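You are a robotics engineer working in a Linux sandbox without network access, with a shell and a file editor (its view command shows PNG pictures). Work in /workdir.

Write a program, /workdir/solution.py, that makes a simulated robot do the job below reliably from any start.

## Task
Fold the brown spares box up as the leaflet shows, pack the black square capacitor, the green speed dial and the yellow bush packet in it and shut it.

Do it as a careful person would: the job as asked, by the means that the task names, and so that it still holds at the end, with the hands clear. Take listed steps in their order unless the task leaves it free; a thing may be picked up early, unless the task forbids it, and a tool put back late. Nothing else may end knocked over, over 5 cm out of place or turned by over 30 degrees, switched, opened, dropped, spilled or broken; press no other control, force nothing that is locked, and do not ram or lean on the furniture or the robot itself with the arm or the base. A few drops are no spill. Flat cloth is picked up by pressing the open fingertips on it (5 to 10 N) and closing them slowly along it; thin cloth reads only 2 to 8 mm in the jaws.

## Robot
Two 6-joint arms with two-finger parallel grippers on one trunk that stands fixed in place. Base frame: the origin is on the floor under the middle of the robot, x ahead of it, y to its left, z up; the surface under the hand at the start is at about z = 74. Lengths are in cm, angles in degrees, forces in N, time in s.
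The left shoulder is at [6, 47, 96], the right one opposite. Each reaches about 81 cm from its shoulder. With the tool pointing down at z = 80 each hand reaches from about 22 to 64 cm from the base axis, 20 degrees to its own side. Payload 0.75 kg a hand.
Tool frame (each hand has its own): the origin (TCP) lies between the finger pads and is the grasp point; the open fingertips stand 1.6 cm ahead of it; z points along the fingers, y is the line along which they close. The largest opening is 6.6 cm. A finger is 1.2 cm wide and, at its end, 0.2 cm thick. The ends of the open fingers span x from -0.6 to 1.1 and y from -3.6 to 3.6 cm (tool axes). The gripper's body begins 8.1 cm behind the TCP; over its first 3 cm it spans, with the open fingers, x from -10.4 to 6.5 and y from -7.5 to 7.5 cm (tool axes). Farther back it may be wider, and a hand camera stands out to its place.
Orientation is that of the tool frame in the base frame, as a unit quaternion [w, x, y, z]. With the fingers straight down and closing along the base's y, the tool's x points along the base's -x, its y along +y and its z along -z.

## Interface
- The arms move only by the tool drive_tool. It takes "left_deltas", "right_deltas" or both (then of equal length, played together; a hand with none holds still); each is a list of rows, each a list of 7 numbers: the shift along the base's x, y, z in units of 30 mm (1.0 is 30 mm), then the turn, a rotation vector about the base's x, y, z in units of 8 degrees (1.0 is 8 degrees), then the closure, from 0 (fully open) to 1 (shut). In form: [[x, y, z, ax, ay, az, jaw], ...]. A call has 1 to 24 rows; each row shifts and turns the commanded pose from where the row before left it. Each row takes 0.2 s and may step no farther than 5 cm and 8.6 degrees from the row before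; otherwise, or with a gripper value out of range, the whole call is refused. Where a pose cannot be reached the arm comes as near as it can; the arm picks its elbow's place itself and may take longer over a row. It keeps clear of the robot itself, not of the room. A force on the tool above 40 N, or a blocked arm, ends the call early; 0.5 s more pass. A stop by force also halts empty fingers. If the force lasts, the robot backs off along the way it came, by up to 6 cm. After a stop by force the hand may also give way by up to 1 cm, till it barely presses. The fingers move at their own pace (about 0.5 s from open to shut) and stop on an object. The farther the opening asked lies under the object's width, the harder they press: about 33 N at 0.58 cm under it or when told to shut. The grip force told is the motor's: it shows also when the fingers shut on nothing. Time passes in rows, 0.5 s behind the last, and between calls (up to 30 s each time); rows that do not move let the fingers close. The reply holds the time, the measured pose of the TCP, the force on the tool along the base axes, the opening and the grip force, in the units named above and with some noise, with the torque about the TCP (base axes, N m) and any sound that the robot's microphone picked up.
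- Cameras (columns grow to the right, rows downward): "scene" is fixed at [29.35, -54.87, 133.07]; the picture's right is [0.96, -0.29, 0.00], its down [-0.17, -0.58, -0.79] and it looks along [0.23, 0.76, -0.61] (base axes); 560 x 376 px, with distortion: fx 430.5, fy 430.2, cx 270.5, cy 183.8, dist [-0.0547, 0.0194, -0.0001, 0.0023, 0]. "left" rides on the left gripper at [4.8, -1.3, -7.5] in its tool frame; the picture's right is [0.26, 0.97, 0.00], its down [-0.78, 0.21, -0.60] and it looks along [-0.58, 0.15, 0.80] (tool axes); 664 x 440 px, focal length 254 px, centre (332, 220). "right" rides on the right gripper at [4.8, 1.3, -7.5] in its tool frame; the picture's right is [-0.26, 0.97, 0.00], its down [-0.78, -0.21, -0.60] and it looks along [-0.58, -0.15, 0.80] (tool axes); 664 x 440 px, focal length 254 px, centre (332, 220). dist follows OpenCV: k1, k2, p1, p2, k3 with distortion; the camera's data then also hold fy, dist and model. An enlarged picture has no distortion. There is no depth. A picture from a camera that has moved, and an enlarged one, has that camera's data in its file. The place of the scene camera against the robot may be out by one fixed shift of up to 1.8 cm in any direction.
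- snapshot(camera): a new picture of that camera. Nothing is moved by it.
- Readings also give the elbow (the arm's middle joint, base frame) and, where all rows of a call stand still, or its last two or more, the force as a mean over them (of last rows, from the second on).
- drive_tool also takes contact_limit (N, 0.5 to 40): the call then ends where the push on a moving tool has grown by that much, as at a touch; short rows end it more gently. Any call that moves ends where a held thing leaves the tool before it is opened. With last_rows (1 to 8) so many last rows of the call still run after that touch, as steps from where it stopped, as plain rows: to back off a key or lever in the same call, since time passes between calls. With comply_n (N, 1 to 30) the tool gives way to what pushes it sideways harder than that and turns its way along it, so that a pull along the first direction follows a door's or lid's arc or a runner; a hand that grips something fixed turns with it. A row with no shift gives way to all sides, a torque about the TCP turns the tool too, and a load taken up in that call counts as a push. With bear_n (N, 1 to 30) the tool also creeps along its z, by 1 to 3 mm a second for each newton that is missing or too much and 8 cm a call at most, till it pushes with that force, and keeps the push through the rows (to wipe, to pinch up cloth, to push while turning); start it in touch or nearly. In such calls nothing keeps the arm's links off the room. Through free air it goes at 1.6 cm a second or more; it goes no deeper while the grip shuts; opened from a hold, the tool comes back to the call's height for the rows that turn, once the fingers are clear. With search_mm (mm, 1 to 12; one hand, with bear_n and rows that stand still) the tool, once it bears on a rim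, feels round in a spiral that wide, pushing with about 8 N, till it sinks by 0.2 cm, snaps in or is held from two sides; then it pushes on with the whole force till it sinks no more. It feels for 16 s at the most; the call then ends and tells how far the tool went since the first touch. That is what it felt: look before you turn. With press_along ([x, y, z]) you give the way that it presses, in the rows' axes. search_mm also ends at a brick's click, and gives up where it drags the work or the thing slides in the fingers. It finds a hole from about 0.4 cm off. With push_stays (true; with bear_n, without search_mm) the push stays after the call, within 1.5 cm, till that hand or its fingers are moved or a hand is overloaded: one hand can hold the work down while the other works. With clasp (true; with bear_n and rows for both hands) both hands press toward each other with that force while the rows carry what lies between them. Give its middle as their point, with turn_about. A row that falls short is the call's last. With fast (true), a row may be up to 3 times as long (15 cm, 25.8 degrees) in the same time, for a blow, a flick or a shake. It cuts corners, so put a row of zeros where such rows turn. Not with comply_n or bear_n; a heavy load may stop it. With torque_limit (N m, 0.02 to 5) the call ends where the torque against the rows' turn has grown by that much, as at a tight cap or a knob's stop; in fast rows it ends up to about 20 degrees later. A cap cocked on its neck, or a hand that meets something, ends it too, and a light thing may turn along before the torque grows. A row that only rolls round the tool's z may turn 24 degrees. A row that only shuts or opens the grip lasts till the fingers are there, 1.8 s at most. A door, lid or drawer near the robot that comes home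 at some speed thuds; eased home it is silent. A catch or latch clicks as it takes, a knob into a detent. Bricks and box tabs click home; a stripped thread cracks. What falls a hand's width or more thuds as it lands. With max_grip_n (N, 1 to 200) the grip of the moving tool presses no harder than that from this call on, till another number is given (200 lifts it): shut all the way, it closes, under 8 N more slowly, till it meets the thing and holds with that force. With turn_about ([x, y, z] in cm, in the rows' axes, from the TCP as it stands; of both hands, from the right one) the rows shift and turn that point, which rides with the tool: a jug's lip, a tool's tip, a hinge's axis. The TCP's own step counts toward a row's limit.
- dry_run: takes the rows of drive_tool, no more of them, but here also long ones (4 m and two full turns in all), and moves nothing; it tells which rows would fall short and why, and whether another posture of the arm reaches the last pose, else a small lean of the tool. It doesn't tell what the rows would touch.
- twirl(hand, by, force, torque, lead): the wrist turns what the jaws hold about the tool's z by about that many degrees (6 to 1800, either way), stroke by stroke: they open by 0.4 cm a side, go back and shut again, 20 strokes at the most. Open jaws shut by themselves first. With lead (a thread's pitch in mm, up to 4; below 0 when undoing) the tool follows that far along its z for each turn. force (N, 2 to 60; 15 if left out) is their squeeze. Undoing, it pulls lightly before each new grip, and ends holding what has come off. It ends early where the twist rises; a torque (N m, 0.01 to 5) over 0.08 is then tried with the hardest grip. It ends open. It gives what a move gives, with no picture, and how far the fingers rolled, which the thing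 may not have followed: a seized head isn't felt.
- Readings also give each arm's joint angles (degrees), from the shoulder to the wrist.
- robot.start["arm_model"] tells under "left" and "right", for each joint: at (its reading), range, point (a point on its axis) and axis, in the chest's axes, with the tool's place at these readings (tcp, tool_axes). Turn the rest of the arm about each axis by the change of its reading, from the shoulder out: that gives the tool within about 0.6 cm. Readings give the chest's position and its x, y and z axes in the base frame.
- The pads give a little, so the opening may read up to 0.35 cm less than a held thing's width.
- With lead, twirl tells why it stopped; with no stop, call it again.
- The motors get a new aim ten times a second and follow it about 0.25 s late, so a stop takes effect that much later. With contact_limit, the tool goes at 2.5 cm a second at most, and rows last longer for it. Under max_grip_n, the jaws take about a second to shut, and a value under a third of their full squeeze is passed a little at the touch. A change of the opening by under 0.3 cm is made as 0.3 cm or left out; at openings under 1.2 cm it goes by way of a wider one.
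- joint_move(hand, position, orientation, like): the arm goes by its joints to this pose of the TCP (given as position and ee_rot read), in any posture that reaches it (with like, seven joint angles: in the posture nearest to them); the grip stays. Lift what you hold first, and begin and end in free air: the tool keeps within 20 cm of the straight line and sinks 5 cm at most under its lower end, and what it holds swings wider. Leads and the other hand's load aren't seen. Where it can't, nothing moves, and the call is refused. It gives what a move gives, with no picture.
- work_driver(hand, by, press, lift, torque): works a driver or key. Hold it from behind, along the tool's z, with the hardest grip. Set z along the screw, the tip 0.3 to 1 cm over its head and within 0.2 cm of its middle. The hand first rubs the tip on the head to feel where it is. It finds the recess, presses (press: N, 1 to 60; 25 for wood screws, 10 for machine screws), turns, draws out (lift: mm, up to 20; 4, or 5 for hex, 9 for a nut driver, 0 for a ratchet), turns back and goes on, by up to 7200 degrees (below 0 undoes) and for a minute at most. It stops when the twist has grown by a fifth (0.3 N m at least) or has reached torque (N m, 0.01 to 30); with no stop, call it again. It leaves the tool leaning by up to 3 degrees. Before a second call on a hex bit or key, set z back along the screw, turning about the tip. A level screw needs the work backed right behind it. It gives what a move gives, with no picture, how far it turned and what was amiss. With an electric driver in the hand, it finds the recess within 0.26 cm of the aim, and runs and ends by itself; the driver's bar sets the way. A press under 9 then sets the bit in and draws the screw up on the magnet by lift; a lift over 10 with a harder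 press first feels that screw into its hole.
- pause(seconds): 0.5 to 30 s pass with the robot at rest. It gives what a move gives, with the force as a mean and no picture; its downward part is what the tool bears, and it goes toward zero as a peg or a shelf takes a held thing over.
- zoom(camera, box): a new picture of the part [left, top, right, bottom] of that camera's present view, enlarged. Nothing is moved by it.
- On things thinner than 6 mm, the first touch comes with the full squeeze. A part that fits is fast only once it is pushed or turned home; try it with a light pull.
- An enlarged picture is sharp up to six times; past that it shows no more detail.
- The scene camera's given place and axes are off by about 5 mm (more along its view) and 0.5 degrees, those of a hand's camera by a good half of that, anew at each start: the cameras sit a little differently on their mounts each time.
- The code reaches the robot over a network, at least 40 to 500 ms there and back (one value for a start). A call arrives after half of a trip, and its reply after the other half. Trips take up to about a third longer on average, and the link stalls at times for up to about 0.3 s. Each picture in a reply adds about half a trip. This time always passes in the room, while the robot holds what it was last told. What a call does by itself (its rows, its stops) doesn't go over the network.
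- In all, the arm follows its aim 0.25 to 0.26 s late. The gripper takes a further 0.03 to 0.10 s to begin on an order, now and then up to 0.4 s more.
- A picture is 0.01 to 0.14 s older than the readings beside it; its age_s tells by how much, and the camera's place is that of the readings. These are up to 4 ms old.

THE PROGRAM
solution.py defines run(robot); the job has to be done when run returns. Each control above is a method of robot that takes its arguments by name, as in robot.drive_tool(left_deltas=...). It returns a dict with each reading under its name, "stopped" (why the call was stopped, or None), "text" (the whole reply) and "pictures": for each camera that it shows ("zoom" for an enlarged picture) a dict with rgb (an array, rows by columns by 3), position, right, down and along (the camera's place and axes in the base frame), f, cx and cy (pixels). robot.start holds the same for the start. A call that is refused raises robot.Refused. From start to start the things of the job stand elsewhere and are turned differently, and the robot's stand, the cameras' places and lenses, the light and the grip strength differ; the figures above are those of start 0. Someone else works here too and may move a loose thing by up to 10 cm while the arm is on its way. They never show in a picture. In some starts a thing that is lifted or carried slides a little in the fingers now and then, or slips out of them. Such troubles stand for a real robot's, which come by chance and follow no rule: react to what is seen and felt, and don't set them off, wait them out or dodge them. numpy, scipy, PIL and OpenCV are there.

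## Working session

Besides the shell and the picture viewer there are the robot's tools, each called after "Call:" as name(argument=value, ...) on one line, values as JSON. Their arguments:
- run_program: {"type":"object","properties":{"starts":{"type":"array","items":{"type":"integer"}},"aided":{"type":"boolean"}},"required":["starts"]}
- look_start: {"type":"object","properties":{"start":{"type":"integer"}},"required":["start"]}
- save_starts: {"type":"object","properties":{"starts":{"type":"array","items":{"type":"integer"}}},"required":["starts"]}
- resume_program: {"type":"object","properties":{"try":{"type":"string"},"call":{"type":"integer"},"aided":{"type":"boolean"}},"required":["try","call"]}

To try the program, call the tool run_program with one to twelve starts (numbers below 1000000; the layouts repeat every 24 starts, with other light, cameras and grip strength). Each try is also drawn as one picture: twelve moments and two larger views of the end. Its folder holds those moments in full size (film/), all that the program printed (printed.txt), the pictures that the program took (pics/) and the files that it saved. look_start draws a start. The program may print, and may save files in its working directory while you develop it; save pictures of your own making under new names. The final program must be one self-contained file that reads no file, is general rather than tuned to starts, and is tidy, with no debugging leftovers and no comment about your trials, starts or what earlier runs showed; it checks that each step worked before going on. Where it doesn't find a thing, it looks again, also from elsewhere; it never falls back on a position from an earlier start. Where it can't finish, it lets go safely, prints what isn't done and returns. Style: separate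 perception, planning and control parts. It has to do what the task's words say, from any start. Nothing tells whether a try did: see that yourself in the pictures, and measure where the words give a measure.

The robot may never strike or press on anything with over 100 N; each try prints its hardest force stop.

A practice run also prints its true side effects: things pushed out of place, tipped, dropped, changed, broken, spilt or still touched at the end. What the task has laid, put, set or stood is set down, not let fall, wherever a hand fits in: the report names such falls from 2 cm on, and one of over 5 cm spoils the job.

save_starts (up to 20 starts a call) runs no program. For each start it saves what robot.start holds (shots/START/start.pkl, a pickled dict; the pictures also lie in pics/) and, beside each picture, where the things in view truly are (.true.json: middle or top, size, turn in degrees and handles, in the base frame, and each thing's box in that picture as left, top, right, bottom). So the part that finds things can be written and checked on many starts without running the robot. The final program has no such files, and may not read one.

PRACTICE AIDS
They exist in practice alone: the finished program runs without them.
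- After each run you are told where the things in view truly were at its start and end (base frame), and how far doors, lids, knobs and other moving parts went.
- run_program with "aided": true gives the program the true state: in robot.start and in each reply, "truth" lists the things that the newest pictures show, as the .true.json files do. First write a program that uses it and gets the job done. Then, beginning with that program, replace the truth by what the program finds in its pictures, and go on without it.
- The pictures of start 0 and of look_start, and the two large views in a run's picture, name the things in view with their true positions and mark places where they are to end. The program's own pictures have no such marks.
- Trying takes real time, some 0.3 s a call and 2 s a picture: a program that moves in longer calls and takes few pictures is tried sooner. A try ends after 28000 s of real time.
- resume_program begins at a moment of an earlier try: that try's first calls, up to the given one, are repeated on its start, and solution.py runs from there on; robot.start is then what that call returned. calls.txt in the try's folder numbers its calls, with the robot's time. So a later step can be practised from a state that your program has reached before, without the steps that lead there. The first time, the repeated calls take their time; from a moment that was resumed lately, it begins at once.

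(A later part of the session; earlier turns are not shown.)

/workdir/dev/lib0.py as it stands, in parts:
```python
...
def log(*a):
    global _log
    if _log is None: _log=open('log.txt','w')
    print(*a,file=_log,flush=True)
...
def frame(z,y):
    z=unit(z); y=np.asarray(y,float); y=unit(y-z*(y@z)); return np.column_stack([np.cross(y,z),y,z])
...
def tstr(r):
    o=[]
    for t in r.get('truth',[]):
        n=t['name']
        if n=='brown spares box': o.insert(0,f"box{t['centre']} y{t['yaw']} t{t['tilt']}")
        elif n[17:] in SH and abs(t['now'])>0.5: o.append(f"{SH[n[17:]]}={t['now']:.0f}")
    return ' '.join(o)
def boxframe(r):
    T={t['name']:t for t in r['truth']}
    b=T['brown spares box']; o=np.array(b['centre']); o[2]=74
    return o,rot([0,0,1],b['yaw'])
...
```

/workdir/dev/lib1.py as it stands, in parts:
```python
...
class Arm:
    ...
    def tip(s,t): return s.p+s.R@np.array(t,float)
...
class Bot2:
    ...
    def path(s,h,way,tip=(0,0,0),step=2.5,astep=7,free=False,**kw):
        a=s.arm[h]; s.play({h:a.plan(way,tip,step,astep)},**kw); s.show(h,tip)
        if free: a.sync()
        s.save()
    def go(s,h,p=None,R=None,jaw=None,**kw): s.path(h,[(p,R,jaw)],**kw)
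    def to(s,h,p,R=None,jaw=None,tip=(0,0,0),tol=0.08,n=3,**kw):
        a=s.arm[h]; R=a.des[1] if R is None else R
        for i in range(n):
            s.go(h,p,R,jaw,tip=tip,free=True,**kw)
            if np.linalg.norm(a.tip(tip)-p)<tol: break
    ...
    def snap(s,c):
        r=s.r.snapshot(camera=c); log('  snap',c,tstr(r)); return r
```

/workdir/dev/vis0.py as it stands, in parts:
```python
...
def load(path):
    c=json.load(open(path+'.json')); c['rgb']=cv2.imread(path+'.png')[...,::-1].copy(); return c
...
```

Call:
run_program(starts=[19], aided=true)

```text
start 19: the program ran to its end; ended at 24 s after 23 calls; force stops 0; side effects: parcel is still touched; picture: runs/015_start19/film.png
truly, at the start (base frame, cm): brown spares box middle [42.3, 6.1, 74.1], turned -6.0 degrees; black square capacitor middle [61.2, 16.7, 74.9], turned -112.0 degrees; brown spares box inside top [42.3, 6.3, 74.3], turned -6.0 degrees; green speed dial middle [55.4, -13.1, 74.9], turned -7.0 degrees; yellow bush packet middle [62.4, 8.5, 74.9], turned 84.0 degrees; brown spares box left front ear middle [30.4, -3.5, 74.1], turned to -0.0 degrees (shut 90.0, open 0.0); brown spares box wall top middle [40.9, -7.6, 74.1], turned to -0.0 degrees (shut 90.0, open 0.0); brown spares box inner wall middle [40.6, -10.6, 74.1], turned to -0.0 degrees (shut 90.0, open 0.0); brown spares box front wall middle [41.2, -4.7, 74.1], turned to -0.0 degrees (shut 90.0, open 0.0); brown spares box left side middle [31.5, 7.2, 74.1], turned to -0.0 degrees (shut 90.0, open 0.0); brown spares box left back ear middle [32.6, 17.9, 74.1], turned to 0.0 degrees (shut 90.0, open 0.0); brown spares box left lid wing middle [34.7, 28.4, 74.1], turned to 0.0 degrees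 (shut 90.0, open 0.0); brown spares box back wall middle [43.3, 16.9, 74.1], turned to -0.0 degrees (shut 90.0, open 0.0); brown spares box lid middle [44.4, 27.1, 74.1], turned to 0.0 degrees (shut 90.0, open 0.0); brown spares box right front ear middle [51.9, -5.7, 74.1], turned to -0.0 degrees (shut 90.0, open 0.0); brown spares box right side middle [53.0, 5.0, 74.1], turned to -0.0 degrees (shut 90.0, open 0.0)
truly, at the end (base frame, cm): brown spares box middle [42.5, 6.3, 74.1], turned -5.0 degrees; black square capacitor middle [61.2, 16.7, 74.9], turned -112.0 degrees; brown spares box inside top [42.5, 6.4, 74.3], turned -5.0 degrees; green speed dial middle [55.4, -13.1, 74.9], turned -7.0 degrees; yellow bush packet middle [62.4, 8.5, 74.9], turned 84.0 degrees; brown spares box left side middle [31.7, 7.3, 74.2], turned to 0.2 degrees (shut 90.0, open 0.0); brown spares box right side middle [53.3, 5.2, 74.2], turned to 0.4 degrees (shut 90.0, open 0.0); brown spares box left front ear middle [30.7, -3.4, 74.2], turned to -0.0 degrees (shut 90.0, open 0.0); brown spares box right front ear middle [52.2, -5.5, 74.2], turned to 0.0 degrees (shut 90.0, open 0.0); brown spares box front wall middle [41.5, -4.5, 74.2], turned to 0.0 degrees (shut 90.0, open 0.0); brown spares box wall top middle [41.2, -7.5, 74.2], turned to -0.0 degrees (shut 90.0, open 0.0); brown spares box inner wall middle [40.9, -10.4, 74.2], turned to -0.0 degrees (shut 90.0, open 0.0); brown spares box left back ear middle [32.8, 18.0, 74.2], turned to -0.0 degrees (shut 90.0, open 0.0); brown spares box right back ear middle [54.3, 15.9, 74.2], turned to 0.0 degrees (shut 90.0, open 0.0); brown spares box back wall middle [43.5, 17.0, 74.2], turned to 0.0 degrees (shut 90.0, open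 0.0); brown spares box lid middle [44.5, 27.3, 74.2], turned to -0.0 degrees (shut 90.0, open 0.0)
truly, parts that move: brown spares box left front ear turns from 90 (shut) to 0 (open) degrees: -0 at the start, -0 to -0 on the way, -0 at the end; brown spares box wall top turns from 90 (shut) to 0 (open) degrees: -0 at the start, -0 to -0 on the way, -0 at the end; brown spares box inner wall turns from 90 (shut) to 0 (open) degrees: -0 at the start, -0 to -0 on the way, -0 at the end; brown spares box front wall turns from 90 (shut) to 0 (open) degrees: -0 at the start, -0 to -0 on the way, 0 at the end; brown spares box left side turns from 90 (shut) to 0 (open) degrees: -0 at the start, -0 to 4 on the way, 0.2 at the end; brown spares box left back ear turns from 90 (shut) to 0 (open) degrees: 0 at the start, 0 to 0 on the way, -0 at the end; brown spares box left lid wing turns from 90 (shut) to 0 (open) degrees: 0 at the start, 0 to 0 on the way, 0 at the end; brown spares box back wall turns from 90 (shut) to 0 (open) degrees: -0 at the start, -0 to -0 on the way, 0 at the end
```

```bash
cd /workdir; d=$(ls -d runs/* | tail -1); cat $d/log.txt; ls $d/pics | grep png | tr '\n' ' '
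```

```text
  snap left box[42.4, 6.3, 74.1] y-6.0 t0
l 14.4 [27.68  3.63 74.09] e [-0.08  0.03  0.39] [-0.   0.1 -0.3] F [-4.8  8.2 11.3] w 6.6 | box[42.4, 6.3, 74.1] y-6.0 t0
l 15.4 [27.65  3.74 74.1 ] e [-0.11  0.13 -0.11] [0.2 0.2 0.1] F [ 0.7 -2.3 -2.1] w 6.6 | box[42.4, 6.3, 74.1] y-6.0 t0
l 16.3 [28.1   3.57 74.22] e [-0.06  0.    0.01] [ 0.   0.2 -0. ] F [-2.5  3.6  1. ] w 6.6 | box[42.4, 6.3, 74.1] y-6.0 t0
l 17.1 [28.48  3.57 74.25] e [-0.08  0.05  0.05] [-0.   0.2  0.2] F [-1.2  4.3  1.1] w 6.6 | box[42.4, 6.3, 74.1] y-6.0 t0
l 17.9 [28.88  3.47 74.21] e [-0.08 -0.01  0.  ] [ 0.   0.2 -0. ] F [-2.   4.7  1.3] w 6.6 | box[42.4, 6.3, 74.1] y-6.0 t0
l 18.7 [29.2   3.39 74.22] e [-0.15 -0.05  0.01] [ 0.   0.2 -0.1] F [-2.2  3.7  1.7] w 6.6 | box[42.4, 6.3, 74.1] y-6.0 t0
l 19.5 [29.21  3.25 74.11] e [-0.54 -0.14 -0.09] [ 0.1  0.4 -0.4] F [-4.7  4.1  0.8] w 6.6 | box[42.4, 6.3, 74.1] y-6.0 t0
l 20.3 [29.23  3.13 74.11] e [-0.92 -0.23 -0.1 ] [ 0.4  0.5 -1. ] F [-5.7  5.5  2.2] w 6.6 | box[42.5, 6.3, 74.1] y-5.0 t0
edge -12.687231160089878
  snap left box[42.5, 6.3, 74.1] y-5.0 t0
l 21.3 [29.23  3.1  74.22] e [-0.99 -0.25 -0.36] [ 0.2  0.7 -0.8] F [-2.3 -0.3 -3.6] w 6.6 | box[42.5, 6.3, 74.1] y-5.0 t0 LS=2
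l 22.1 [29.25  3.13 74.46] e [-1.03 -0.22 -0.5 ] [ 0.4  0.8 -0.9] F [-3.   0.5 -4.9] w 6.6 | box[42.5, 6.3, 74.2] y-5.0 t0 LS=4
l 22.9 [30.44  3.31 75.58] e [-0.03 -0.01 -0.1 ] [-0.2  0.4  0.2] F [ 0.9  0.4 -2.8] w 6.6 | box[42.5, 6.3, 74.1] y-5.0 t0
l 23.7 [30.73  3.26 76.19] e [-0.05 -0.03 -0.16] [ 0.1  0.4 -0.1] F [ 0.   0.1 -2.9] w 6.6 | box[42.5, 6.3, 74.1] y-5.0 t0
  snap left box[42.5, 6.3, 74.1] y-5.0 t0
000_left.png 000_right.png 000_scene.png 011_left.png 021_left.png 027_left.png 
```

```bash
cd /workdir; ls dev runs; cat dev/lib0.py; cat dev/kin.py
```

```text
dev:
__pycache__
a.png
all0.png
all1.png
b.png
e1.py
e2.py
e3.py
e4.py
e5.py
e6.py
e7.py
geo.py
kin.py
lib0.py
lib1.py
m.png
mont.py
t.py
vis0.py

runs:
003_start0
004_start0
005_start0
006_start0
007_start0
008_start0
009_start0
010_start0
011_start0
012_start19
013_start19
014_start19
015_start19
import numpy as np, pickle, sys, os, time
from scipy.spatial.transform import Rotation as Rot
np.set_printoptions(precision=2,suppress=True,linewidth=200)
_log=None
def log(*a):
    global _log
    if _log is None: _log=open('log.txt','w')
    print(*a,file=_log,flush=True)
def q2R(q): return Rot.from_quat([q[1],q[2],q[3],q[0]]).as_matrix()
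def unit(v): v=np.asarray(v,float); return v/np.linalg.norm(v)
def frame(z,y):
    z=unit(z); y=np.asarray(y,float); y=unit(y-z*(y@z)); return np.column_stack([np.cross(y,z),y,z])
def rot(ax,deg): return Rot.from_rotvec(unit(ax)*np.radians(deg)).as_matrix()
SH={'left side':'LS','right side':'RS','left front ear':'LFE','right front ear':'RFE','left back ear':'LBE','right back ear':'RBE','front wall':'FW','wall top':'WT','inner wall':'IW','back wall':'BW','lid':'LID','lid flap':'FL','left lid wing':'LW','right lid wing':'RW'}
def tstr(r):
    o=[]
    for t in r.get('truth',[]):
        n=t['name']
        if n=='brown spares box': o.insert(0,f"box{t['centre']} y{t['yaw']} t{t['tilt']}")
        elif n[17:] in SH and abs(t['now'])>0.5: o.append(f"{SH[n[17:]]}={t['now']:.0f}")
    return ' '.join(o)
def boxframe(r):
    T={t['name']:t for t in r['truth']}
    b=T['brown spares box']; o=np.array(b['centre']); o[2]=74
    return o,rot([0,0,1],b['yaw'])
class Bot:
    def __init__(s,robot,prev=None):
        s.r=robot; s.last=robot.start; s.n=0
        s.cmd={h:(np.array(s.last[h+'_position']),q2R(s.last[h+'_ee_rot'])) for h in('left','right')}
        s.jaw={h:max(0,1-s.last[h+'_width']/6.6) for h in('left','right')}
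        s.hist={}
        if prev:
            H=pickle.load(open(f'/workdir/runs/{prev}/state.pkl','rb')); t=s.last['time']
            k=max(k for k in H if k<=t+0.01); s.hist={a:b for a,b in H.items() if a<=k}; s.cmd,s.jaw=dict(H[k][0]),dict(H[k][1])
    def save(s):
        s.hist[s.last['time']]=(dict(s.cmd),dict(s.jaw)); pickle.dump(s.hist,open('state.pkl','wb'))
    def pose(s,h): return np.array(s.last[h+'_position']),q2R(s.last[h+'_ee_rot'])
    def rows(s,h,p,R,jaw,step=2.5,astep=7,tip=(0,0,0)):
        p0,R0=s.cmd[h]; tip=np.array(tip,float)
        if R is None: R=R0
        a=p0+R0@tip
        if p is None: p=a
        d=np.asarray(p)-a; rv=Rot.from_matrix(R@R0.T).as_rotvec()
        n=int(max(1,np.ceil(np.linalg.norm(d)/step),np.ceil(np.degrees(np.linalg.norm(rv))/astep)))
        if jaw is not None: s.jaw[h]=jaw
        rows=[]; q=p0
        for i in range(1,n+1):
            Ri=Rot.from_rotvec(rv*i/n).as_matrix()@R0; qi=a+d*i/n-Ri@tip
            rows.append(list(map(float,[*((qi-q)/3),*(np.degrees(rv)/n/8),s.jaw[h]]))); q=qi
        s.cmd[h]=(q,R)
        return rows
    def go(s,h,p=None,R=None,jaw=None,step=2.5,astep=7,tip=(0,0,0),**kw):
        rows=s.rows(h,p,R,jaw,step,astep,tip)
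        for i in range(0,len(rows),24):
            s.last=s.r.drive_tool(**{h+'_deltas':rows[i:i+24]},**kw)
            if s.last['stopped']: log('STOP',s.last['stopped']); break
        s.save(); s.show(h,tip)
        return s.last
    def show(s,h,tip=(0,0,0)):
        pm,Rm=s.pose(h); pc,Rc=s.cmd[h]; tip=np.array(tip,float)
        log(h[0],'t',s.last['time'],'tip',pm+Rm@tip,'err',(pm+Rm@tip-pc-Rc@tip),np.degrees(Rot.from_matrix(Rm@Rc.T).as_rotvec()).round(1),'F',s.last[h+'_wrist_force'],'w',s.last[h+'_width'],'|',tstr(s.last), s.last.get('sound',''))
    def snap(s,c):
        r=s.r.snapshot(camera=c); log('  snap',c,tstr(r)); return r
import numpy as np
from scipy.spatial.transform import Rotation as Rot
L1=np.hypot(30,6); OFF=np.arctan2(6,30); L2=30.0; L3=20.0
SHO={'left':np.array([6,47,96.]),'right':np.array([6,-47,96.])}
SG={'left':np.array([-1,1,1,-1,1,-1.]),'right':np.array([1,1,1,1,1,1.])}
LO=np.array([-175,-104,2,-175,-105,-175.]); HI=np.array([175,70,178,175,126,175.])
def Rz(a): c,s=np.cos(a),np.sin(a); return np.array([[c,-s,0],[s,c,0],[0,0,1]])
def Ry(a): c,s=np.cos(a),np.sin(a); return np.array([[c,0,s],[0,1,0],[-s,0,c]])
def q6(r,h): q=np.array(r[h+'_joint angles']); return q[[0,1,3,4,5,6]]
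def fk(h,q,full=False):
    q=np.radians(q)*SG[h]
    R1=Rz(q[0]); R2=R1@Ry(q[1]); e=SHO[h]+R2@np.array([6,0,30.])
    R3=R2@Ry(q[2]); w=e+R3[:,2]*L2
    R4=R3@Rz(q[3]); R5=R4@Ry(q[4]); R6=R5@Rz(q[5])
    p=w+R6[:,2]*L3
    if full:
        ax=np.array([[0,0,1.],R1[:,1],R1[:,1],R3[:,2],R4[:,1],R5[:,2]])*SG[h][:,None]
        return p,R6,ax,np.array([SHO[h],SHO[h],e,w,w,w])
    return p,R6
def jac(h,q,tip=(0,0,0)):
    p,R,ax,pts=fk(h,q,True); p=p+R@np.array(tip,float)
    return np.vstack([np.cross(ax,p-pts).T,ax.T])
def ik(h,p,R,near=None):
    w=p-R[:,2]*L3-SHO[h]; a=np.arctan2(w[1],w[0]); r=np.hypot(w[0],w[1]); D=np.hypot(r,w[2])
    c=(D*D-L1*L1-L2*L2)/(2*L1*L2)
    if abs(c)>1: return None
    b=np.arccos(c); up=np.arctan2(r,w[2])-np.arctan2(L2*np.sin(b),L1+L2*np.cos(b))
    q2=up-OFF; q3=b+OFF
    M=(Rz(a)@Ry(q2+q3)).T@R
    q5=np.arccos(np.clip(M[2,2],-1,1)); q4=np.arctan2(M[1,2],M[0,2]); q7=np.arctan2(M[2,1],-M[2,0])
    q=np.degrees([a,q2,q3,q4,q5,q7])*SG[h]
    return q
if __name__=='__main__':
    import pickle
    for s in (0,1,5):
        d=pickle.load(open(f'/workdir/shots/{s}/start.pkl','rb'))
        for h in ('left','right'):
            q=np.array(d['arm_model'][h]['at'])[[0,1,3,4,5,6]]; p,R=fk(h,q); e=d[h+'_ee_rot']; Rm=Rot.from_quat([*e[1:],e[0]]).as_matrix()
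            print(np.round(p-d[h+'_position'],2),np.degrees(Rot.from_matrix(R@Rm.T).as_rotvec()).round(2),(ik(h,np.array(d[h+'_position']),Rm)-q).round(2))
```

```bash
cd /workdir; cat dev/lib1.py; cat dev/e7.py; cat dev/vis0.py; cat dev/mont.py
```

```text
from lib0 import *
from kin import *
PLAY=np.array([0.15,0.8,0.45,0.12,0.2,0.12])
def rv(R): return Rot.from_matrix(R).as_rotvec()
class Arm:
    def __init__(s,bot,h):
        s.bot=bot; s.h=h; s.read(); s.qc=s.q.copy(); s.qd=s.q.copy(); s.jaw=max(0,1-bot.last[h+'_width']/6.6); s.des=(s.p,s.R)
    def read(s):
        r=s.bot.last; h=s.h; s.p=np.array(r[h+'_position']); s.R=q2R(r[h+'_ee_rot'])
        q=q6(r,h)
        for _ in range(2):
            p,R=fk(h,q); J=jac(h,q); e=np.r_[s.p-p,rv(s.R@R.T)*5]; J[3:]*=5
            q=q+np.degrees(np.linalg.solve(J.T@J+np.eye(6)*0.5,J.T@e))
        s.q=q; s.F=np.array(r[h+'_wrist_force']); s.w=r[h+'_width']
    def tip(s,t): return s.p+s.R@np.array(t,float)
    def plan(s,way,tip,step,astep):
        tip=np.array(tip,float); p0,R0=s.des; a=p0+R0@tip; rows=[]
        s.dirn=np.zeros(6)
        for w in way:
            p,R=w[0],w[1]
            if len(w)>2 and w[2] is not None: s.jaw=w[2]
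            p=a if p is None else np.asarray(p,float); R=R0 if R is None else R
            v=rv(R@R0.T); n=int(max(1,np.ceil(max(np.linalg.norm(p-a),np.linalg.norm(p-R@tip-a+R0@tip))/step),np.ceil(np.degrees(np.linalg.norm(v))/astep)))
            for i in range(1,n+1):
                Ri=Rot.from_rotvec(v*i/n).as_matrix()@R0; pi=a+(p-a)*i/n-Ri@tip
                q=ik(s.h,pi,Ri)
                if q is None: raise RuntimeError(f'unreachable {s.h} {pi}')
                q=q+360*np.round((s.qd-q)/360)
                if (q<LO).any() or (q>HI).any(): log('LIMIT',q)
                dq=q-s.qd; o=s.qc-s.qd
                o=np.where(dq>0,np.maximum(o,np.minimum(o+25*dq,PLAY)),np.minimum(o,np.maximum(o+25*dq,-PLAY)))
                s.dirn=np.where(s.dirn*dq>0,s.dirn+dq,dq)
                pa,Ra=fk(s.h,s.qc); s.qd=q; s.qc=q+o; pb,Rb=fk(s.h,s.qc)
                d=(pb-pa); r=np.degrees(rv(Rb@Ra.T)); m=int(max(1,np.ceil(np.linalg.norm(d)/4.9),np.ceil(np.linalg.norm(r)/8.5)))
                rows+=[list(map(float,[*(d/3/m),*(r/8/m),s.jaw]))]*m
            a,R0=p,R; s.des=(p-R@tip,R)
        return rows
    def sync(s):
        o=np.clip(s.qc-s.q,-PLAY,PLAY); moved=np.abs(s.dirn)>0.6
        o[moved]=(np.sign(s.dirn)*PLAY)[moved]
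        s.qc=s.q+o; s.qd=s.q.copy(); s.des=(s.p,s.R)
class Bot2:
    def __init__(s,robot,prev=None):
        s.r=robot; s.last=robot.start; s.arm={h:Arm(s,h) for h in('left','right')}; s.hist={}; s.mem={}; s.verbose=True
        if prev:
            H=pickle.load(open(f'/workdir/runs/{prev}/state.pkl','rb')); t=s.last['time']
            k=max(k for k in H if k<=t+0.01); s.hist={a:b for a,b in H.items() if a<=k}
            for h,a in s.arm.items(): a.qc,a.qd,a.jaw,a.des=H[k][h]
            s.mem=dict(H[k]['mem'])
    def save(s):
        s.hist[s.last['time']]={**{h:(a.qc.copy(),a.qd.copy(),a.jaw,a.des) for h,a in s.arm.items()},'mem':dict(s.mem)}; pickle.dump(s.hist,open('state.pkl','wb'))
    def play(s,rows,**kw):
        n=max(map(len,rows.values()))
        for h in rows: rows[h]=rows[h]+[[0,0,0,0,0,0,s.arm[h].jaw]]*(n-len(rows[h]))
        for i in range(0,n,24):
            s.last=s.r.drive_tool(**{h+'_deltas':r[i:i+24] for h,r in rows.items()},**kw)
            for a in s.arm.values(): a.read()
            if s.last['stopped']:
                log('STOP',s.last['stopped'])
                for h in rows: a=s.arm[h]; a.qc=a.q.copy(); a.qd=a.q.copy(); a.des=(a.p,a.R); a.dirn=np.zeros(6)
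                break
        ex=[l for l in s.last['text'].split('\n') if not l.startswith(('left_','right_','time','chest','left j','right j','truth'))]
        if ex: log('TXT',ex)
    def path(s,h,way,tip=(0,0,0),step=2.5,astep=7,free=False,**kw):
        a=s.arm[h]; s.play({h:a.plan(way,tip,step,astep)},**kw); s.show(h,tip)
        if free: a.sync()
        s.save()
    def go(s,h,p=None,R=None,jaw=None,**kw): s.path(h,[(p,R,jaw)],**kw)
    def to(s,h,p,R=None,jaw=None,tip=(0,0,0),tol=0.08,n=3,**kw):
        a=s.arm[h]; R=a.des[1] if R is None else R
        for i in range(n):
            s.go(h,p,R,jaw,tip=tip,free=True,**kw)
            if np.linalg.norm(a.tip(tip)-p)<tol: break
    def show(s,h,tip):
        if not s.verbose: return
        a=s.arm[h]; d=a.des[0]+a.des[1]@np.array(tip,float)
        log(h[0],s.last['time'],a.tip(tip),'e',a.tip(tip)-d,np.degrees(rv(a.R@a.des[1].T)).round(1),'F',a.F,'w',a.w,'|',tstr(s.last))
    def snap(s,c):
        r=s.r.snapshot(camera=c); log('  snap',c,tstr(r)); return r
import sys; sys.path.insert(0,'/workdir/dev')
from lib1 import *
def run(robot):
    b=Bot2(robot); o,B=boxframe(robot.start); W=lambda *p:o+B@np.array(p,float); L=b.arm['left']; loc=lambda:B.T@(L.tip(F)-o)
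    T=(0,0,1.6); Y=-4; b.verbose=False
    Rr=frame([0.2,0.45,-1],[1,0,0])
    b.to('right',W(6,Y,2),Rr,1,tip=T)
    b.go('right',W(6,Y,-0.6),tip=T)
    R=frame(B@[0.25,-0.1,-1],B@[-1,0,0]); F=(0.25,3.3,1.6)
    b.to('left',W(-14.2,Y,12),R,0,tip=F,n=1)
    b.to('left',W(-14.2,Y,2),R,0,tip=F)
    b.snap('left'); b.verbose=True
    b.go('left',W(-14.2,Y,-0.3),tip=F,step=0.5)
    z0=loc()[2]+0.12; x=-14.2
    b.go('left',W(x,Y,z0),tip=F)
    for i in range(10):
        x+=0.4; b.go('left',W(x,Y,z0),tip=F)
        if x-loc()[0]>0.7: break
    xe=loc()[0]; xh=xe+5.25; log('edge',xe)
    b.snap('left')
    def arc(a,r=4.3): 
        a=np.radians(a); return W(xh-r*np.cos(a),Y,z0+r*np.sin(a))
    for a in (5,10,20,30): b.go('left',arc(a),tip=F)
    r=b.snap('left')
    if 'LS' not in tstr(r): return
    b.path('left',[(arc(a),None) for a in (45,60)],tip=F)
    b.go('left',arc(30,5.5),tip=F)
    for top in (75,90,105,120,140):
        b.path('left',[(arc(a,4.2),None) for a in np.linspace(45,top,6)],tip=F)
        b.path('left',[(arc(80,4.5),None),(arc(35,5.5),None)],tip=F)
    b.snap('left')
    log(tstr(robot.pause(seconds=20)))
import numpy as np, cv2, pickle, json
def proj(cam,P):
    P=np.asarray(P,float)-np.asarray(cam['position'])
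    z=P@np.asarray(cam['along']); x=P@np.asarray(cam['right'])/z; y=P@np.asarray(cam['down'])/z
    if 'dist' in cam:
        k1,k2,p1,p2,k3=cam['dist']; r2=x*x+y*y; g=1+k1*r2+k2*r2*r2+k3*r2**3
        x,y=x*g+2*p1*x*y+p2*(r2+2*x*x),y*g+p1*(r2+2*y*y)+2*p2*x*y
    return np.stack([cam['cx']+cam['f']*x,cam['cy']+cam.get('fy',cam['f'])*y],-1)
def load(path):
    c=json.load(open(path+'.json')); c['rgb']=cv2.imread(path+'.png')[...,::-1].copy(); return c
def rect(cam,x0,x1,y0,y1,s,z=74):
    X,Y=np.meshgrid(np.arange(x1,x0,-1/s),np.arange(y1,y0,-1/s),indexing='ij')
    uv=proj(cam,np.stack([X,Y,np.full_like(X,z)],-1)).astype(np.float32)
    return cv2.remap(cam['rgb'],uv[...,0],uv[...,1],cv2.INTER_CUBIC)
import sys
from PIL import Image, ImageDraw
def mont(files,cols,out='/workdir/dev/m.png',w=None,crop=None):
    ims=[Image.open(f).convert('RGB') for f in files]
    if crop: ims=[i.crop(crop) for i in ims]
    w=w or ims[0].size[0]; h=int(ims[0].size[1]*w/ims[0].size[0])
    o=Image.new('RGB',(w*cols,h*((len(ims)+cols-1)//cols)))
    for k,i in enumerate(ims):
        i=i.resize((w,h),Image.LANCZOS); ImageDraw.Draw(i).text((3,3),files[k].split('/')[-1][:-4],fill=(255,255,0)); o.paste(i,((k%cols)*w,(k//cols)*h))
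    o.save(out)
if __name__=='__main__':
    mont(sys.argv[3:],int(sys.argv[1]),w=int(sys.argv[2]))
```

View /workdir/start0/pics/000_scene.png

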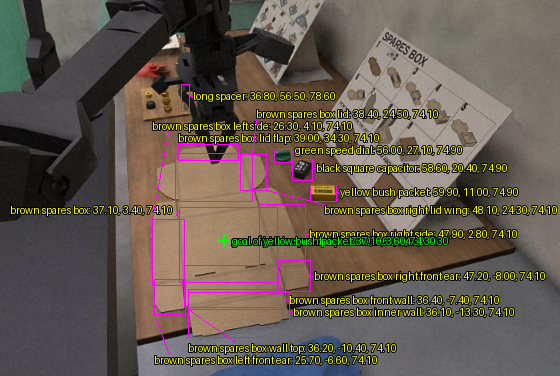

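```bash
cd /workdir; cat dev/e3.py; echo ------; cat dev/e2.py | head -40; echo; ls runs/015_start19 runs/015_start19/film; tail -22 runs/015_start19/log.txt; python -c "
import json
for s in range(24):
    T=json.load(open(f'shots/{s}/pics/000_scene.true.json'))
    T=T if isinstance(T,list) else T.get('things',T)
    d={t['name']:t for t in T}
    b=d['brown spares box']
    print(s,b['centre'][:2],b['yaw'],[(n[:3],d[n]['centre'][:2]) for n in ('black square capacitor','green speed dial','yellow bush packet') if n in d])
"
```

```text
import sys; sys.path.insert(0,'/workdir/dev')
from lib0 import *
def run(robot):
    b=Bot(robot); o,B=boxframe(robot.start); W=lambda *p:o+B@np.array(p,float)
    T=(0,0,1.6)
    Rr=frame([0.15,0.35,-1],[0.6,0.8,0])
    b.go('right',W(4,-5,4),Rr,1,tip=T)
    for z in (1,-0.5): b.go('right',W(4,-5,z),tip=T)
    R=frame([0,0,-1],B@[-1,0,0]); F=(0.25,3.3,1.6)
    b.go('left',W(-14.6,5,12),R,0,tip=F)
    b.go('left',W(-14.6,5,3),R,0,tip=F)
    b.snap('left')
    for z in (1,0,-0.5,-0.8,-1.1): b.go('left',W(-14.6,5,z),tip=F)
    b.snap('left')
    for x in (-14,-13.5,-13,-12.5): b.go('left',W(x,5,-0.8),tip=F)
    b.snap('left')
    def arc(a,r=4.4): 
        a=np.radians(a); return W(-8.15-r*np.cos(a),5,r*np.sin(a))
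    for a in (0,10,20,30): b.go('left',arc(a),tip=F)
    b.snap('left')
    for a in (45,60): b.go('left',arc(a),tip=F)
    b.go('left',arc(30,5.5),tip=F)
    for top in (75,90,105,120,140):
        b.go('left',arc(60,4.5),tip=F)
        for a in np.linspace(60,top,4)[1:]: b.go('left',arc(a,4.0),tip=F)
        b.go('left',arc(80,4.5),tip=F)
        b.go('left',arc(35,5.5),tip=F)
        log('released',top,tstr(robot.pause(seconds=2)))
    b.snap('left')
    log(tstr(robot.pause(seconds=20)))
------
import sys; sys.path.insert(0,'/workdir/dev')
from lib0 import *
def run(robot):
    b=Bot(robot); o,B=boxframe(robot.start); W=lambda *p:o+B@np.array(p,float)
    T=(0,0,1.6)
    Rr=frame([0.15,0.45,-1],[-.5,1,0])
    b.go('right',W(2,-3,4),Rr,1,tip=T)
    for z in (1,-0.7): b.go('right',W(2,-3,z),tip=T)
    d=B@np.array([0,-1,0.]); a=np.radians(50)
    z=d*np.sin(a)+np.array([0,0,-np.cos(a)])
    R=frame(z,-d); F=(0,3.35,1.6)
    b.go('left',W(0,35.5,4),R,0,tip=F)
    b.snap('left'); b.snap('scene')
    for z in (1,0,-0.5,-0.8,-1.1,-1.4): b.go('left',W(0,35.5,z),tip=F)
    b.snap('left')
    for y in (35,34.5,34,33.5,33,32.5): b.go('left',W(0,y,-1.1),tip=F)
    b.snap('left')
    for y,z in ((32.5,-.7),(32.5,-.3),(32.5,0),(32.5,0.5),(32.4,1),(32,2),(31,3),(30,3)): b.go('left',W(0,y,z),tip=F)
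    b.snap('left')
    b.go('left',W(0,36,6),tip=F); b.snap('left')

runs/015_start19:
calls.txt
film
film.png
log.txt
pics
printed.txt
solution.py
state.pkl

runs/015_start19/film:
00_0s.png
01_0s.png
02_5s.png
03_5s.png
04_11s.png
05_11s.png
06_16s.png
07_16s.png
08_21s.png
09_21s.png
10_24s.png
11_24s.png
  snap left box[42.4, 6.3, 74.1] y-6.0 t0
l 14.4 [27.68  3.63 74.09] e [-0.08  0.03  0.39] [-0.   0.1 -0.3] F [-4.8  8.2 11.3] w 6.6 | box[42.4, 6.3, 74.1] y-6.0 t0
l 15.4 [27.65  3.74 74.1 ] e [-0.11  0.13 -0.11] [0.2 0.2 0.1] F [ 0.7 -2.3 -2.1] w 6.6 | box[42.4, 6.3, 74.1] y-6.0 t0
l 16.3 [28.1   3.57 74.22] e [-0.06  0.    0.01] [ 0.   0.2 -0. ] F [-2.5  3.6  1. ] w 6.6 | box[42.4, 6.3, 74.1] y-6.0 t0
l 17.1 [28.48  3.57 74.25] e [-0.08  0.05  0.05] [-0.   0.2  0.2] F [-1.2  4.3  1.1] w 6.6 | box[42.4, 6.3, 74.1] y-6.0 t0
l 17.9 [28.88  3.47 74.21] e [-0.08 -0.01  0.  ] [ 0.   0.2 -0. ] F [-2.   4.7  1.3] w 6.6 | box[42.4, 6.3, 74.1] y-6.0 t0
l 18.7 [29.2   3.39 74.22] e [-0.15 -0.05  0.01] [ 0.   0.2 -0.1] F [-2.2  3.7  1.7] w 6.6 | box[42.4, 6.3, 74.1] y-6.0 t0
l 19.5 [29.21  3.25 74.11] e [-0.54 -0.14 -0.09] [ 0.1  0.4 -0.4] F [-4.7  4.1  0.8] w 6.6 | box[42.4, 6.3, 74.1] y-6.0 t0
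l 20.3 [29.23  3.13 74.11] e [-0.92 -0.23 -0.1 ] [ 0.4  0.5 -1. ] F [-5.7  5.5  2.2] w 6.6 | box[42.5, 6.3, 74.1] y-5.0 t0
edge -12.687231160089878
  snap left box[42.5, 6.3, 74.1] y-5.0 t0
l 21.3 [29.23  3.1  74.22] e [-0.99 -0.25 -0.36] [ 0.2  0.7 -0.8] F [-2.3 -0.3 -3.6] w 6.6 | box[42.5, 6.3, 74.1] y-5.0 t0 LS=2
l 22.1 [29.25  3.13 74.46] e [-1.03 -0.22 -0.5 ] [ 0.4  0.8 -0.9] F [-3.   0.5 -4.9] w 6.6 | box[42.5, 6.3, 74.2] y-5.0 t0 LS=4
l 22.9 [30.44  3.31 75.58] e [-0.03 -0.01 -0.1 ] [-0.2  0.4  0.2] F [ 0.9  0.4 -2.8] w 6.6 | box[42.5, 6.3, 74.1] y-5.0 t0
l 23.7 [30.73  3.26 76.19] e [-0.05 -0.03 -0.16] [ 0.1  0.4 -0.1] F [ 0.   0.1 -2.9] w 6.6 | box[42.5, 6.3, 74.1] y-5.0 t0
  snap left box[42.5, 6.3, 74.1] y-5.0 t0
0 [37.1, 3.4] -4.0 [('bla', [58.6, 20.4]), ('gre', [56.0, 27.1]), ('yel', [59.9, 11.0])]
1 [38.6, 16.5] 21.0 [('bla', [60.5, 15.8]), ('gre', [60.6, 6.0]), ('yel', [58.4, -7.5])]
2 [35.8, 4.2] 31.0 [('bla', [56.5, 31.6]), ('gre', [58.4, -0.5]), ('yel', [54.0, 12.6])]
3 [36.0, 3.7] 11.0 [('bla', [59.9, -1.2]), ('gre', [58.4, 29.7]), ('yel', [55.1, 17.4])]
4 [42.4, 11.0] 8.0 [('bla', [62.6, 13.4]), ('gre', [60.2, 21.8]), ('yel', [60.8, -5.4])]
5 [35.5, 11.4] -15.0 [('bla', [59.7, 15.3]), ('gre', [51.5, -2.9]), ('yel', [60.4, 26.6])]
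6 [42.2, 5.8] -1.0 [('bla', [63.1, 26.9]), ('gre', [60.0, -1.3]), ('yel', [64.0, -9.2])]
7 [39.9, 8.8] 38.0 [('bla', [59.2, 18.9]), ('gre', [61.7, -8.3]), ('yel', [50.8, 27.4])]
8 [44.5, 16.8] -15.0 [('bla', [68.1, 24.9]), ('gre', [56.9, -9.8]), ('yel', [62.9, 12.1])]
9 [41.0, 11.5] 18.0 [('bla', [57.9, 25.3]), ('gre', [62.0, 13.5]), ('yel', [59.8, -6.3])]
10 [41.6, 16.0] -23.0 [('bla', [64.7, 25.5]), ('gre', [61.8, 10.0]), ('yel', [63.3, -2.4])]
11 [38.8, 7.9] 12.0 [('bla', [61.2, 13.5]), ('gre', [62.4, 24.7]), ('yel', [59.1, -3.0])]
12 [39.7, 0.5] 10.0 [('bla', [53.6, 21.4]), ('gre', [59.1, 0.8]), ('yel', [60.5, 26.7])]
13 [38.4, 10.4] -6.0 [('bla', [58.1, 14.9]), ('gre', [56.4, -4.7]), ('yel', [61.0, 5.1])]
14 [36.4, 18.2] 22.0 [('bla', [58.2, 23.1]), ('gre', [57.2, 8.1]), ('yel', [57.8, 15.1])]
15 [36.2, 13.9] -3.0 [('bla', [59.9, 21.8]), ('gre', [61.3, 13.7]), ('yel', [58.9, 0.2])]
16 [39.3, 10.6] -8.0 [('bla', [61.5, 28.1]), ('gre', [62.3, 6.1]), ('yel', [58.2, -2.4])]
17 [38.0, 1.4] -17.0 [('bla', [60.4, 19.1]), ('gre', [61.4, 26.8]), ('yel', [60.0, 5.1])]
18 [36.1, 19.3] -17.0 [('bla', [56.9, 13.3]), ('gre', [61.8, 1.2]), ('yel', [51.6, 1.0])]
19 [42.3, 6.1] -6.0 [('bla', [61.2, 16.7]), ('gre', [55.4, -13.1]), ('yel', [62.4, 8.5])]
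20 [32.2, 10.9] -4.0 [('bla', [59.7, 26.1]), ('gre', [59.6, 6.0]), ('yel', [53.8, 14.3])]
21 [37.9, 3.1] 11.0 [('bla', [51.4, 30.8]), ('gre', [63.8, 12.0]), ('yel', [57.7, -1.6])]
22 [40.7, 14.2] 16.0 [('bla', [61.0, 18.4]), ('gre', [63.0, 9.2]), ('yel', [58.4, -1.6])]
23 [36.1, 17.2] 18.0 [('bla', [57.7, 26.0]), ('gre', [55.8, 2.7]), ('yel', [56.8, -6.1])]
```

```bash
cd /workdir; cat > dev/e8.py <<'EOF'
import sys; sys.path.insert(0,'/workdir/dev')
from lib1 import *
def run(robot):
    b=Bot2(robot); o,B=boxframe(robot.start); W=lambda *p:o+B@np.array(p,float); L=b.arm['left']; loc=lambda:B.T@(L.tip(F)-o)
    T=(0,0,1.6); Y=-2; b.verbose=False
    Rr=frame([0.1,0.5,-1],[1,0,0])
    b.to('right',W(3,Y,2),Rr,1,tip=T)
    b.go('right',W(3,Y,-0.8),tip=T)
    t=np.radians(36)
    R=frame(B@[np.sin(t),-0.12,-np.cos(t)],B@[-np.cos(t),0,-np.sin(t)]); F=(0.25,3.3,1.6)
    b.to('left',W(-14.2,Y,12),R,0,tip=F,n=1)
    b.to('left',W(-14.2,Y,2),R,0,tip=F)
    b.snap('left'); b.verbose=True
    b.go('left',W(-14.2,Y,-0.4),tip=F,step=0.5)
    z0=loc()[2]+0.08; x=-14.2
    b.go('left',W(x,Y,z0),tip=F)
    for i in range(12):
        x+=0.4; b.go('left',W(x,Y,z0),tip=F)
        if x-loc()[0]>1.3: break
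    xe=loc()[0]; xh=xe+5.25; log('edge',xe)
    b.snap('left')
    def arc(a,r=3.8): 
        a=np.radians(a); return W(xh-r*np.cos(a),Y,z0+r*np.sin(a))
    for a in (5,10,15,20,30): b.go('left',arc(a),tip=F)
    r=b.snap('left')
    if 'LS' not in tstr(r): return
    b.path('left',[(arc(a),None) for a in (45,60)],tip=F)
    b.go('left',arc(20,6.5),tip=F)
    b.snap('left')
EOF
cp dev/e8.py solution.py
```

```text
(no output)
```

Call:
run_program(starts=[19], aided=true)

```text
start 19: the program ran to its end; ended at 29 s after 30 calls; force stops 0; side effects: parcel is still touched; picture: runs/016_start19/film.png
truly, at the start (base frame, cm): brown spares box middle [42.3, 6.1, 74.1], turned -6.0 degrees; black square capacitor middle [61.2, 16.7, 74.9], turned -112.0 degrees; brown spares box inside top [42.3, 6.3, 74.3], turned -6.0 degrees; green speed dial middle [55.4, -13.1, 74.9], turned -7.0 degrees; yellow bush packet middle [62.4, 8.5, 74.9], turned 84.0 degrees; brown spares box left front ear middle [30.4, -3.5, 74.1], turned to -0.0 degrees (shut 90.0, open 0.0); brown spares box wall top middle [40.9, -7.6, 74.1], turned to -0.0 degrees (shut 90.0, open 0.0); brown spares box inner wall middle [40.6, -10.6, 74.1], turned to -0.0 degrees (shut 90.0, open 0.0); brown spares box front wall middle [41.2, -4.7, 74.1], turned to -0.0 degrees (shut 90.0, open 0.0); brown spares box left side middle [31.5, 7.2, 74.1], turned to -0.0 degrees (shut 90.0, open 0.0); brown spares box left back ear middle [32.6, 17.9, 74.1], turned to 0.0 degrees (shut 90.0, open 0.0); brown spares box left lid wing middle [34.7, 28.4, 74.1], turned to 0.0 degrees (shut 90.0, open 0.0); brown spares box back wall middle [43.3, 16.9, 74.1], turned to -0.0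 degrees (shut 90.0, open 0.0); brown spares box lid middle [44.4, 27.1, 74.1], turned to 0.0 degrees (shut 90.0, open 0.0); brown spares box right front ear middle [51.9, -5.7, 74.1], turned to -0.0 degrees (shut 90.0, open 0.0); brown spares box right side middle [53.0, 5.0, 74.1], turned to -0.0 degrees (shut 90.0, open 0.0)
truly, at the end (base frame, cm): brown spares box middle [42.6, 6.6, 74.1], turned -6.0 degrees; black square capacitor middle [61.2, 16.7, 74.9], turned -112.0 degrees; brown spares box inside top [42.6, 6.8, 74.3], turned -6.0 degrees; yellow bush packet middle [62.4, 8.5, 74.9], turned 84.0 degrees; brown spares box right side middle [53.3, 5.5, 74.2], turned to 0.0 degrees (shut 90.0, open 0.0); brown spares box front wall middle [41.5, -4.2, 74.2], turned to 0.0 degrees (shut 90.0, open 0.0); brown spares box wall top middle [41.2, -7.2, 74.2], turned to -0.0 degrees (shut 90.0, open 0.0); brown spares box right front ear middle [52.3, -5.2, 74.2], turned to 0.0 degrees (shut 90.0, open 0.0); brown spares box back wall middle [43.6, 17.4, 74.1], turned to 0.0 degrees (shut 90.0, open 0.0); brown spares box left side middle [31.8, 7.7, 74.2], turned to 0.0 degrees (shut 90.0, open 0.0); brown spares box inner wall middle [40.9, -10.1, 74.2], turned to -0.0 degrees (shut 90.0, open 0.0); brown spares box right back ear middle [54.4, 16.2, 74.2], turned to 0.0 degrees (shut 90.0, open 0.0); brown spares box left front ear middle [30.8, -3.0, 74.2], turned to 0.0 degrees (shut 90.0, open 0.0); brown spares box left back ear middle [32.9, 18.4, 74.2], turned to 0.0 degrees (shut 90.0, open 0.0); brown spares box lid middle [44.6, 27.6, 74.1], turned to -0.0 degrees (shut 90.0, open 0.0); brown spares box right lid wing middle [54.4, 27.0, 74.2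], turned to 0.0 degrees (shut 90.0, open 0.0)
truly, parts that move: brown spares box left front ear turns from 90 (shut) to 0 (open) degrees: -0 at the start, -0 to -0 on the way, 0 at the end; brown spares box wall top turns from 90 (shut) to 0 (open) degrees: -0 at the start, -0 to -0 on the way, -0 at the end; brown spares box inner wall turns from 90 (shut) to 0 (open) degrees: -0 at the start, -0 to -0 on the way, -0 at the end; brown spares box front wall turns from 90 (shut) to 0 (open) degrees: -0 at the start, -0 to -0 on the way, 0 at the end; brown spares box left side turns from 90 (shut) to 0 (open) degrees: -0 at the start, -0 to -0 on the way, 0 at the end; brown spares box left back ear turns from 90 (shut) to 0 (open) degrees: 0 at the start, 0 to 0 on the way, 0 at the end; brown spares box left lid wing turns from 90 (shut) to 0 (open) degrees: 0 at the start, 0 to 0 on the way, 0 at the end; brown spares box back wall turns from 90 (shut) to 0 (open) degrees: -0 at the start, -0 to -0 on the way, 0 at the end
```

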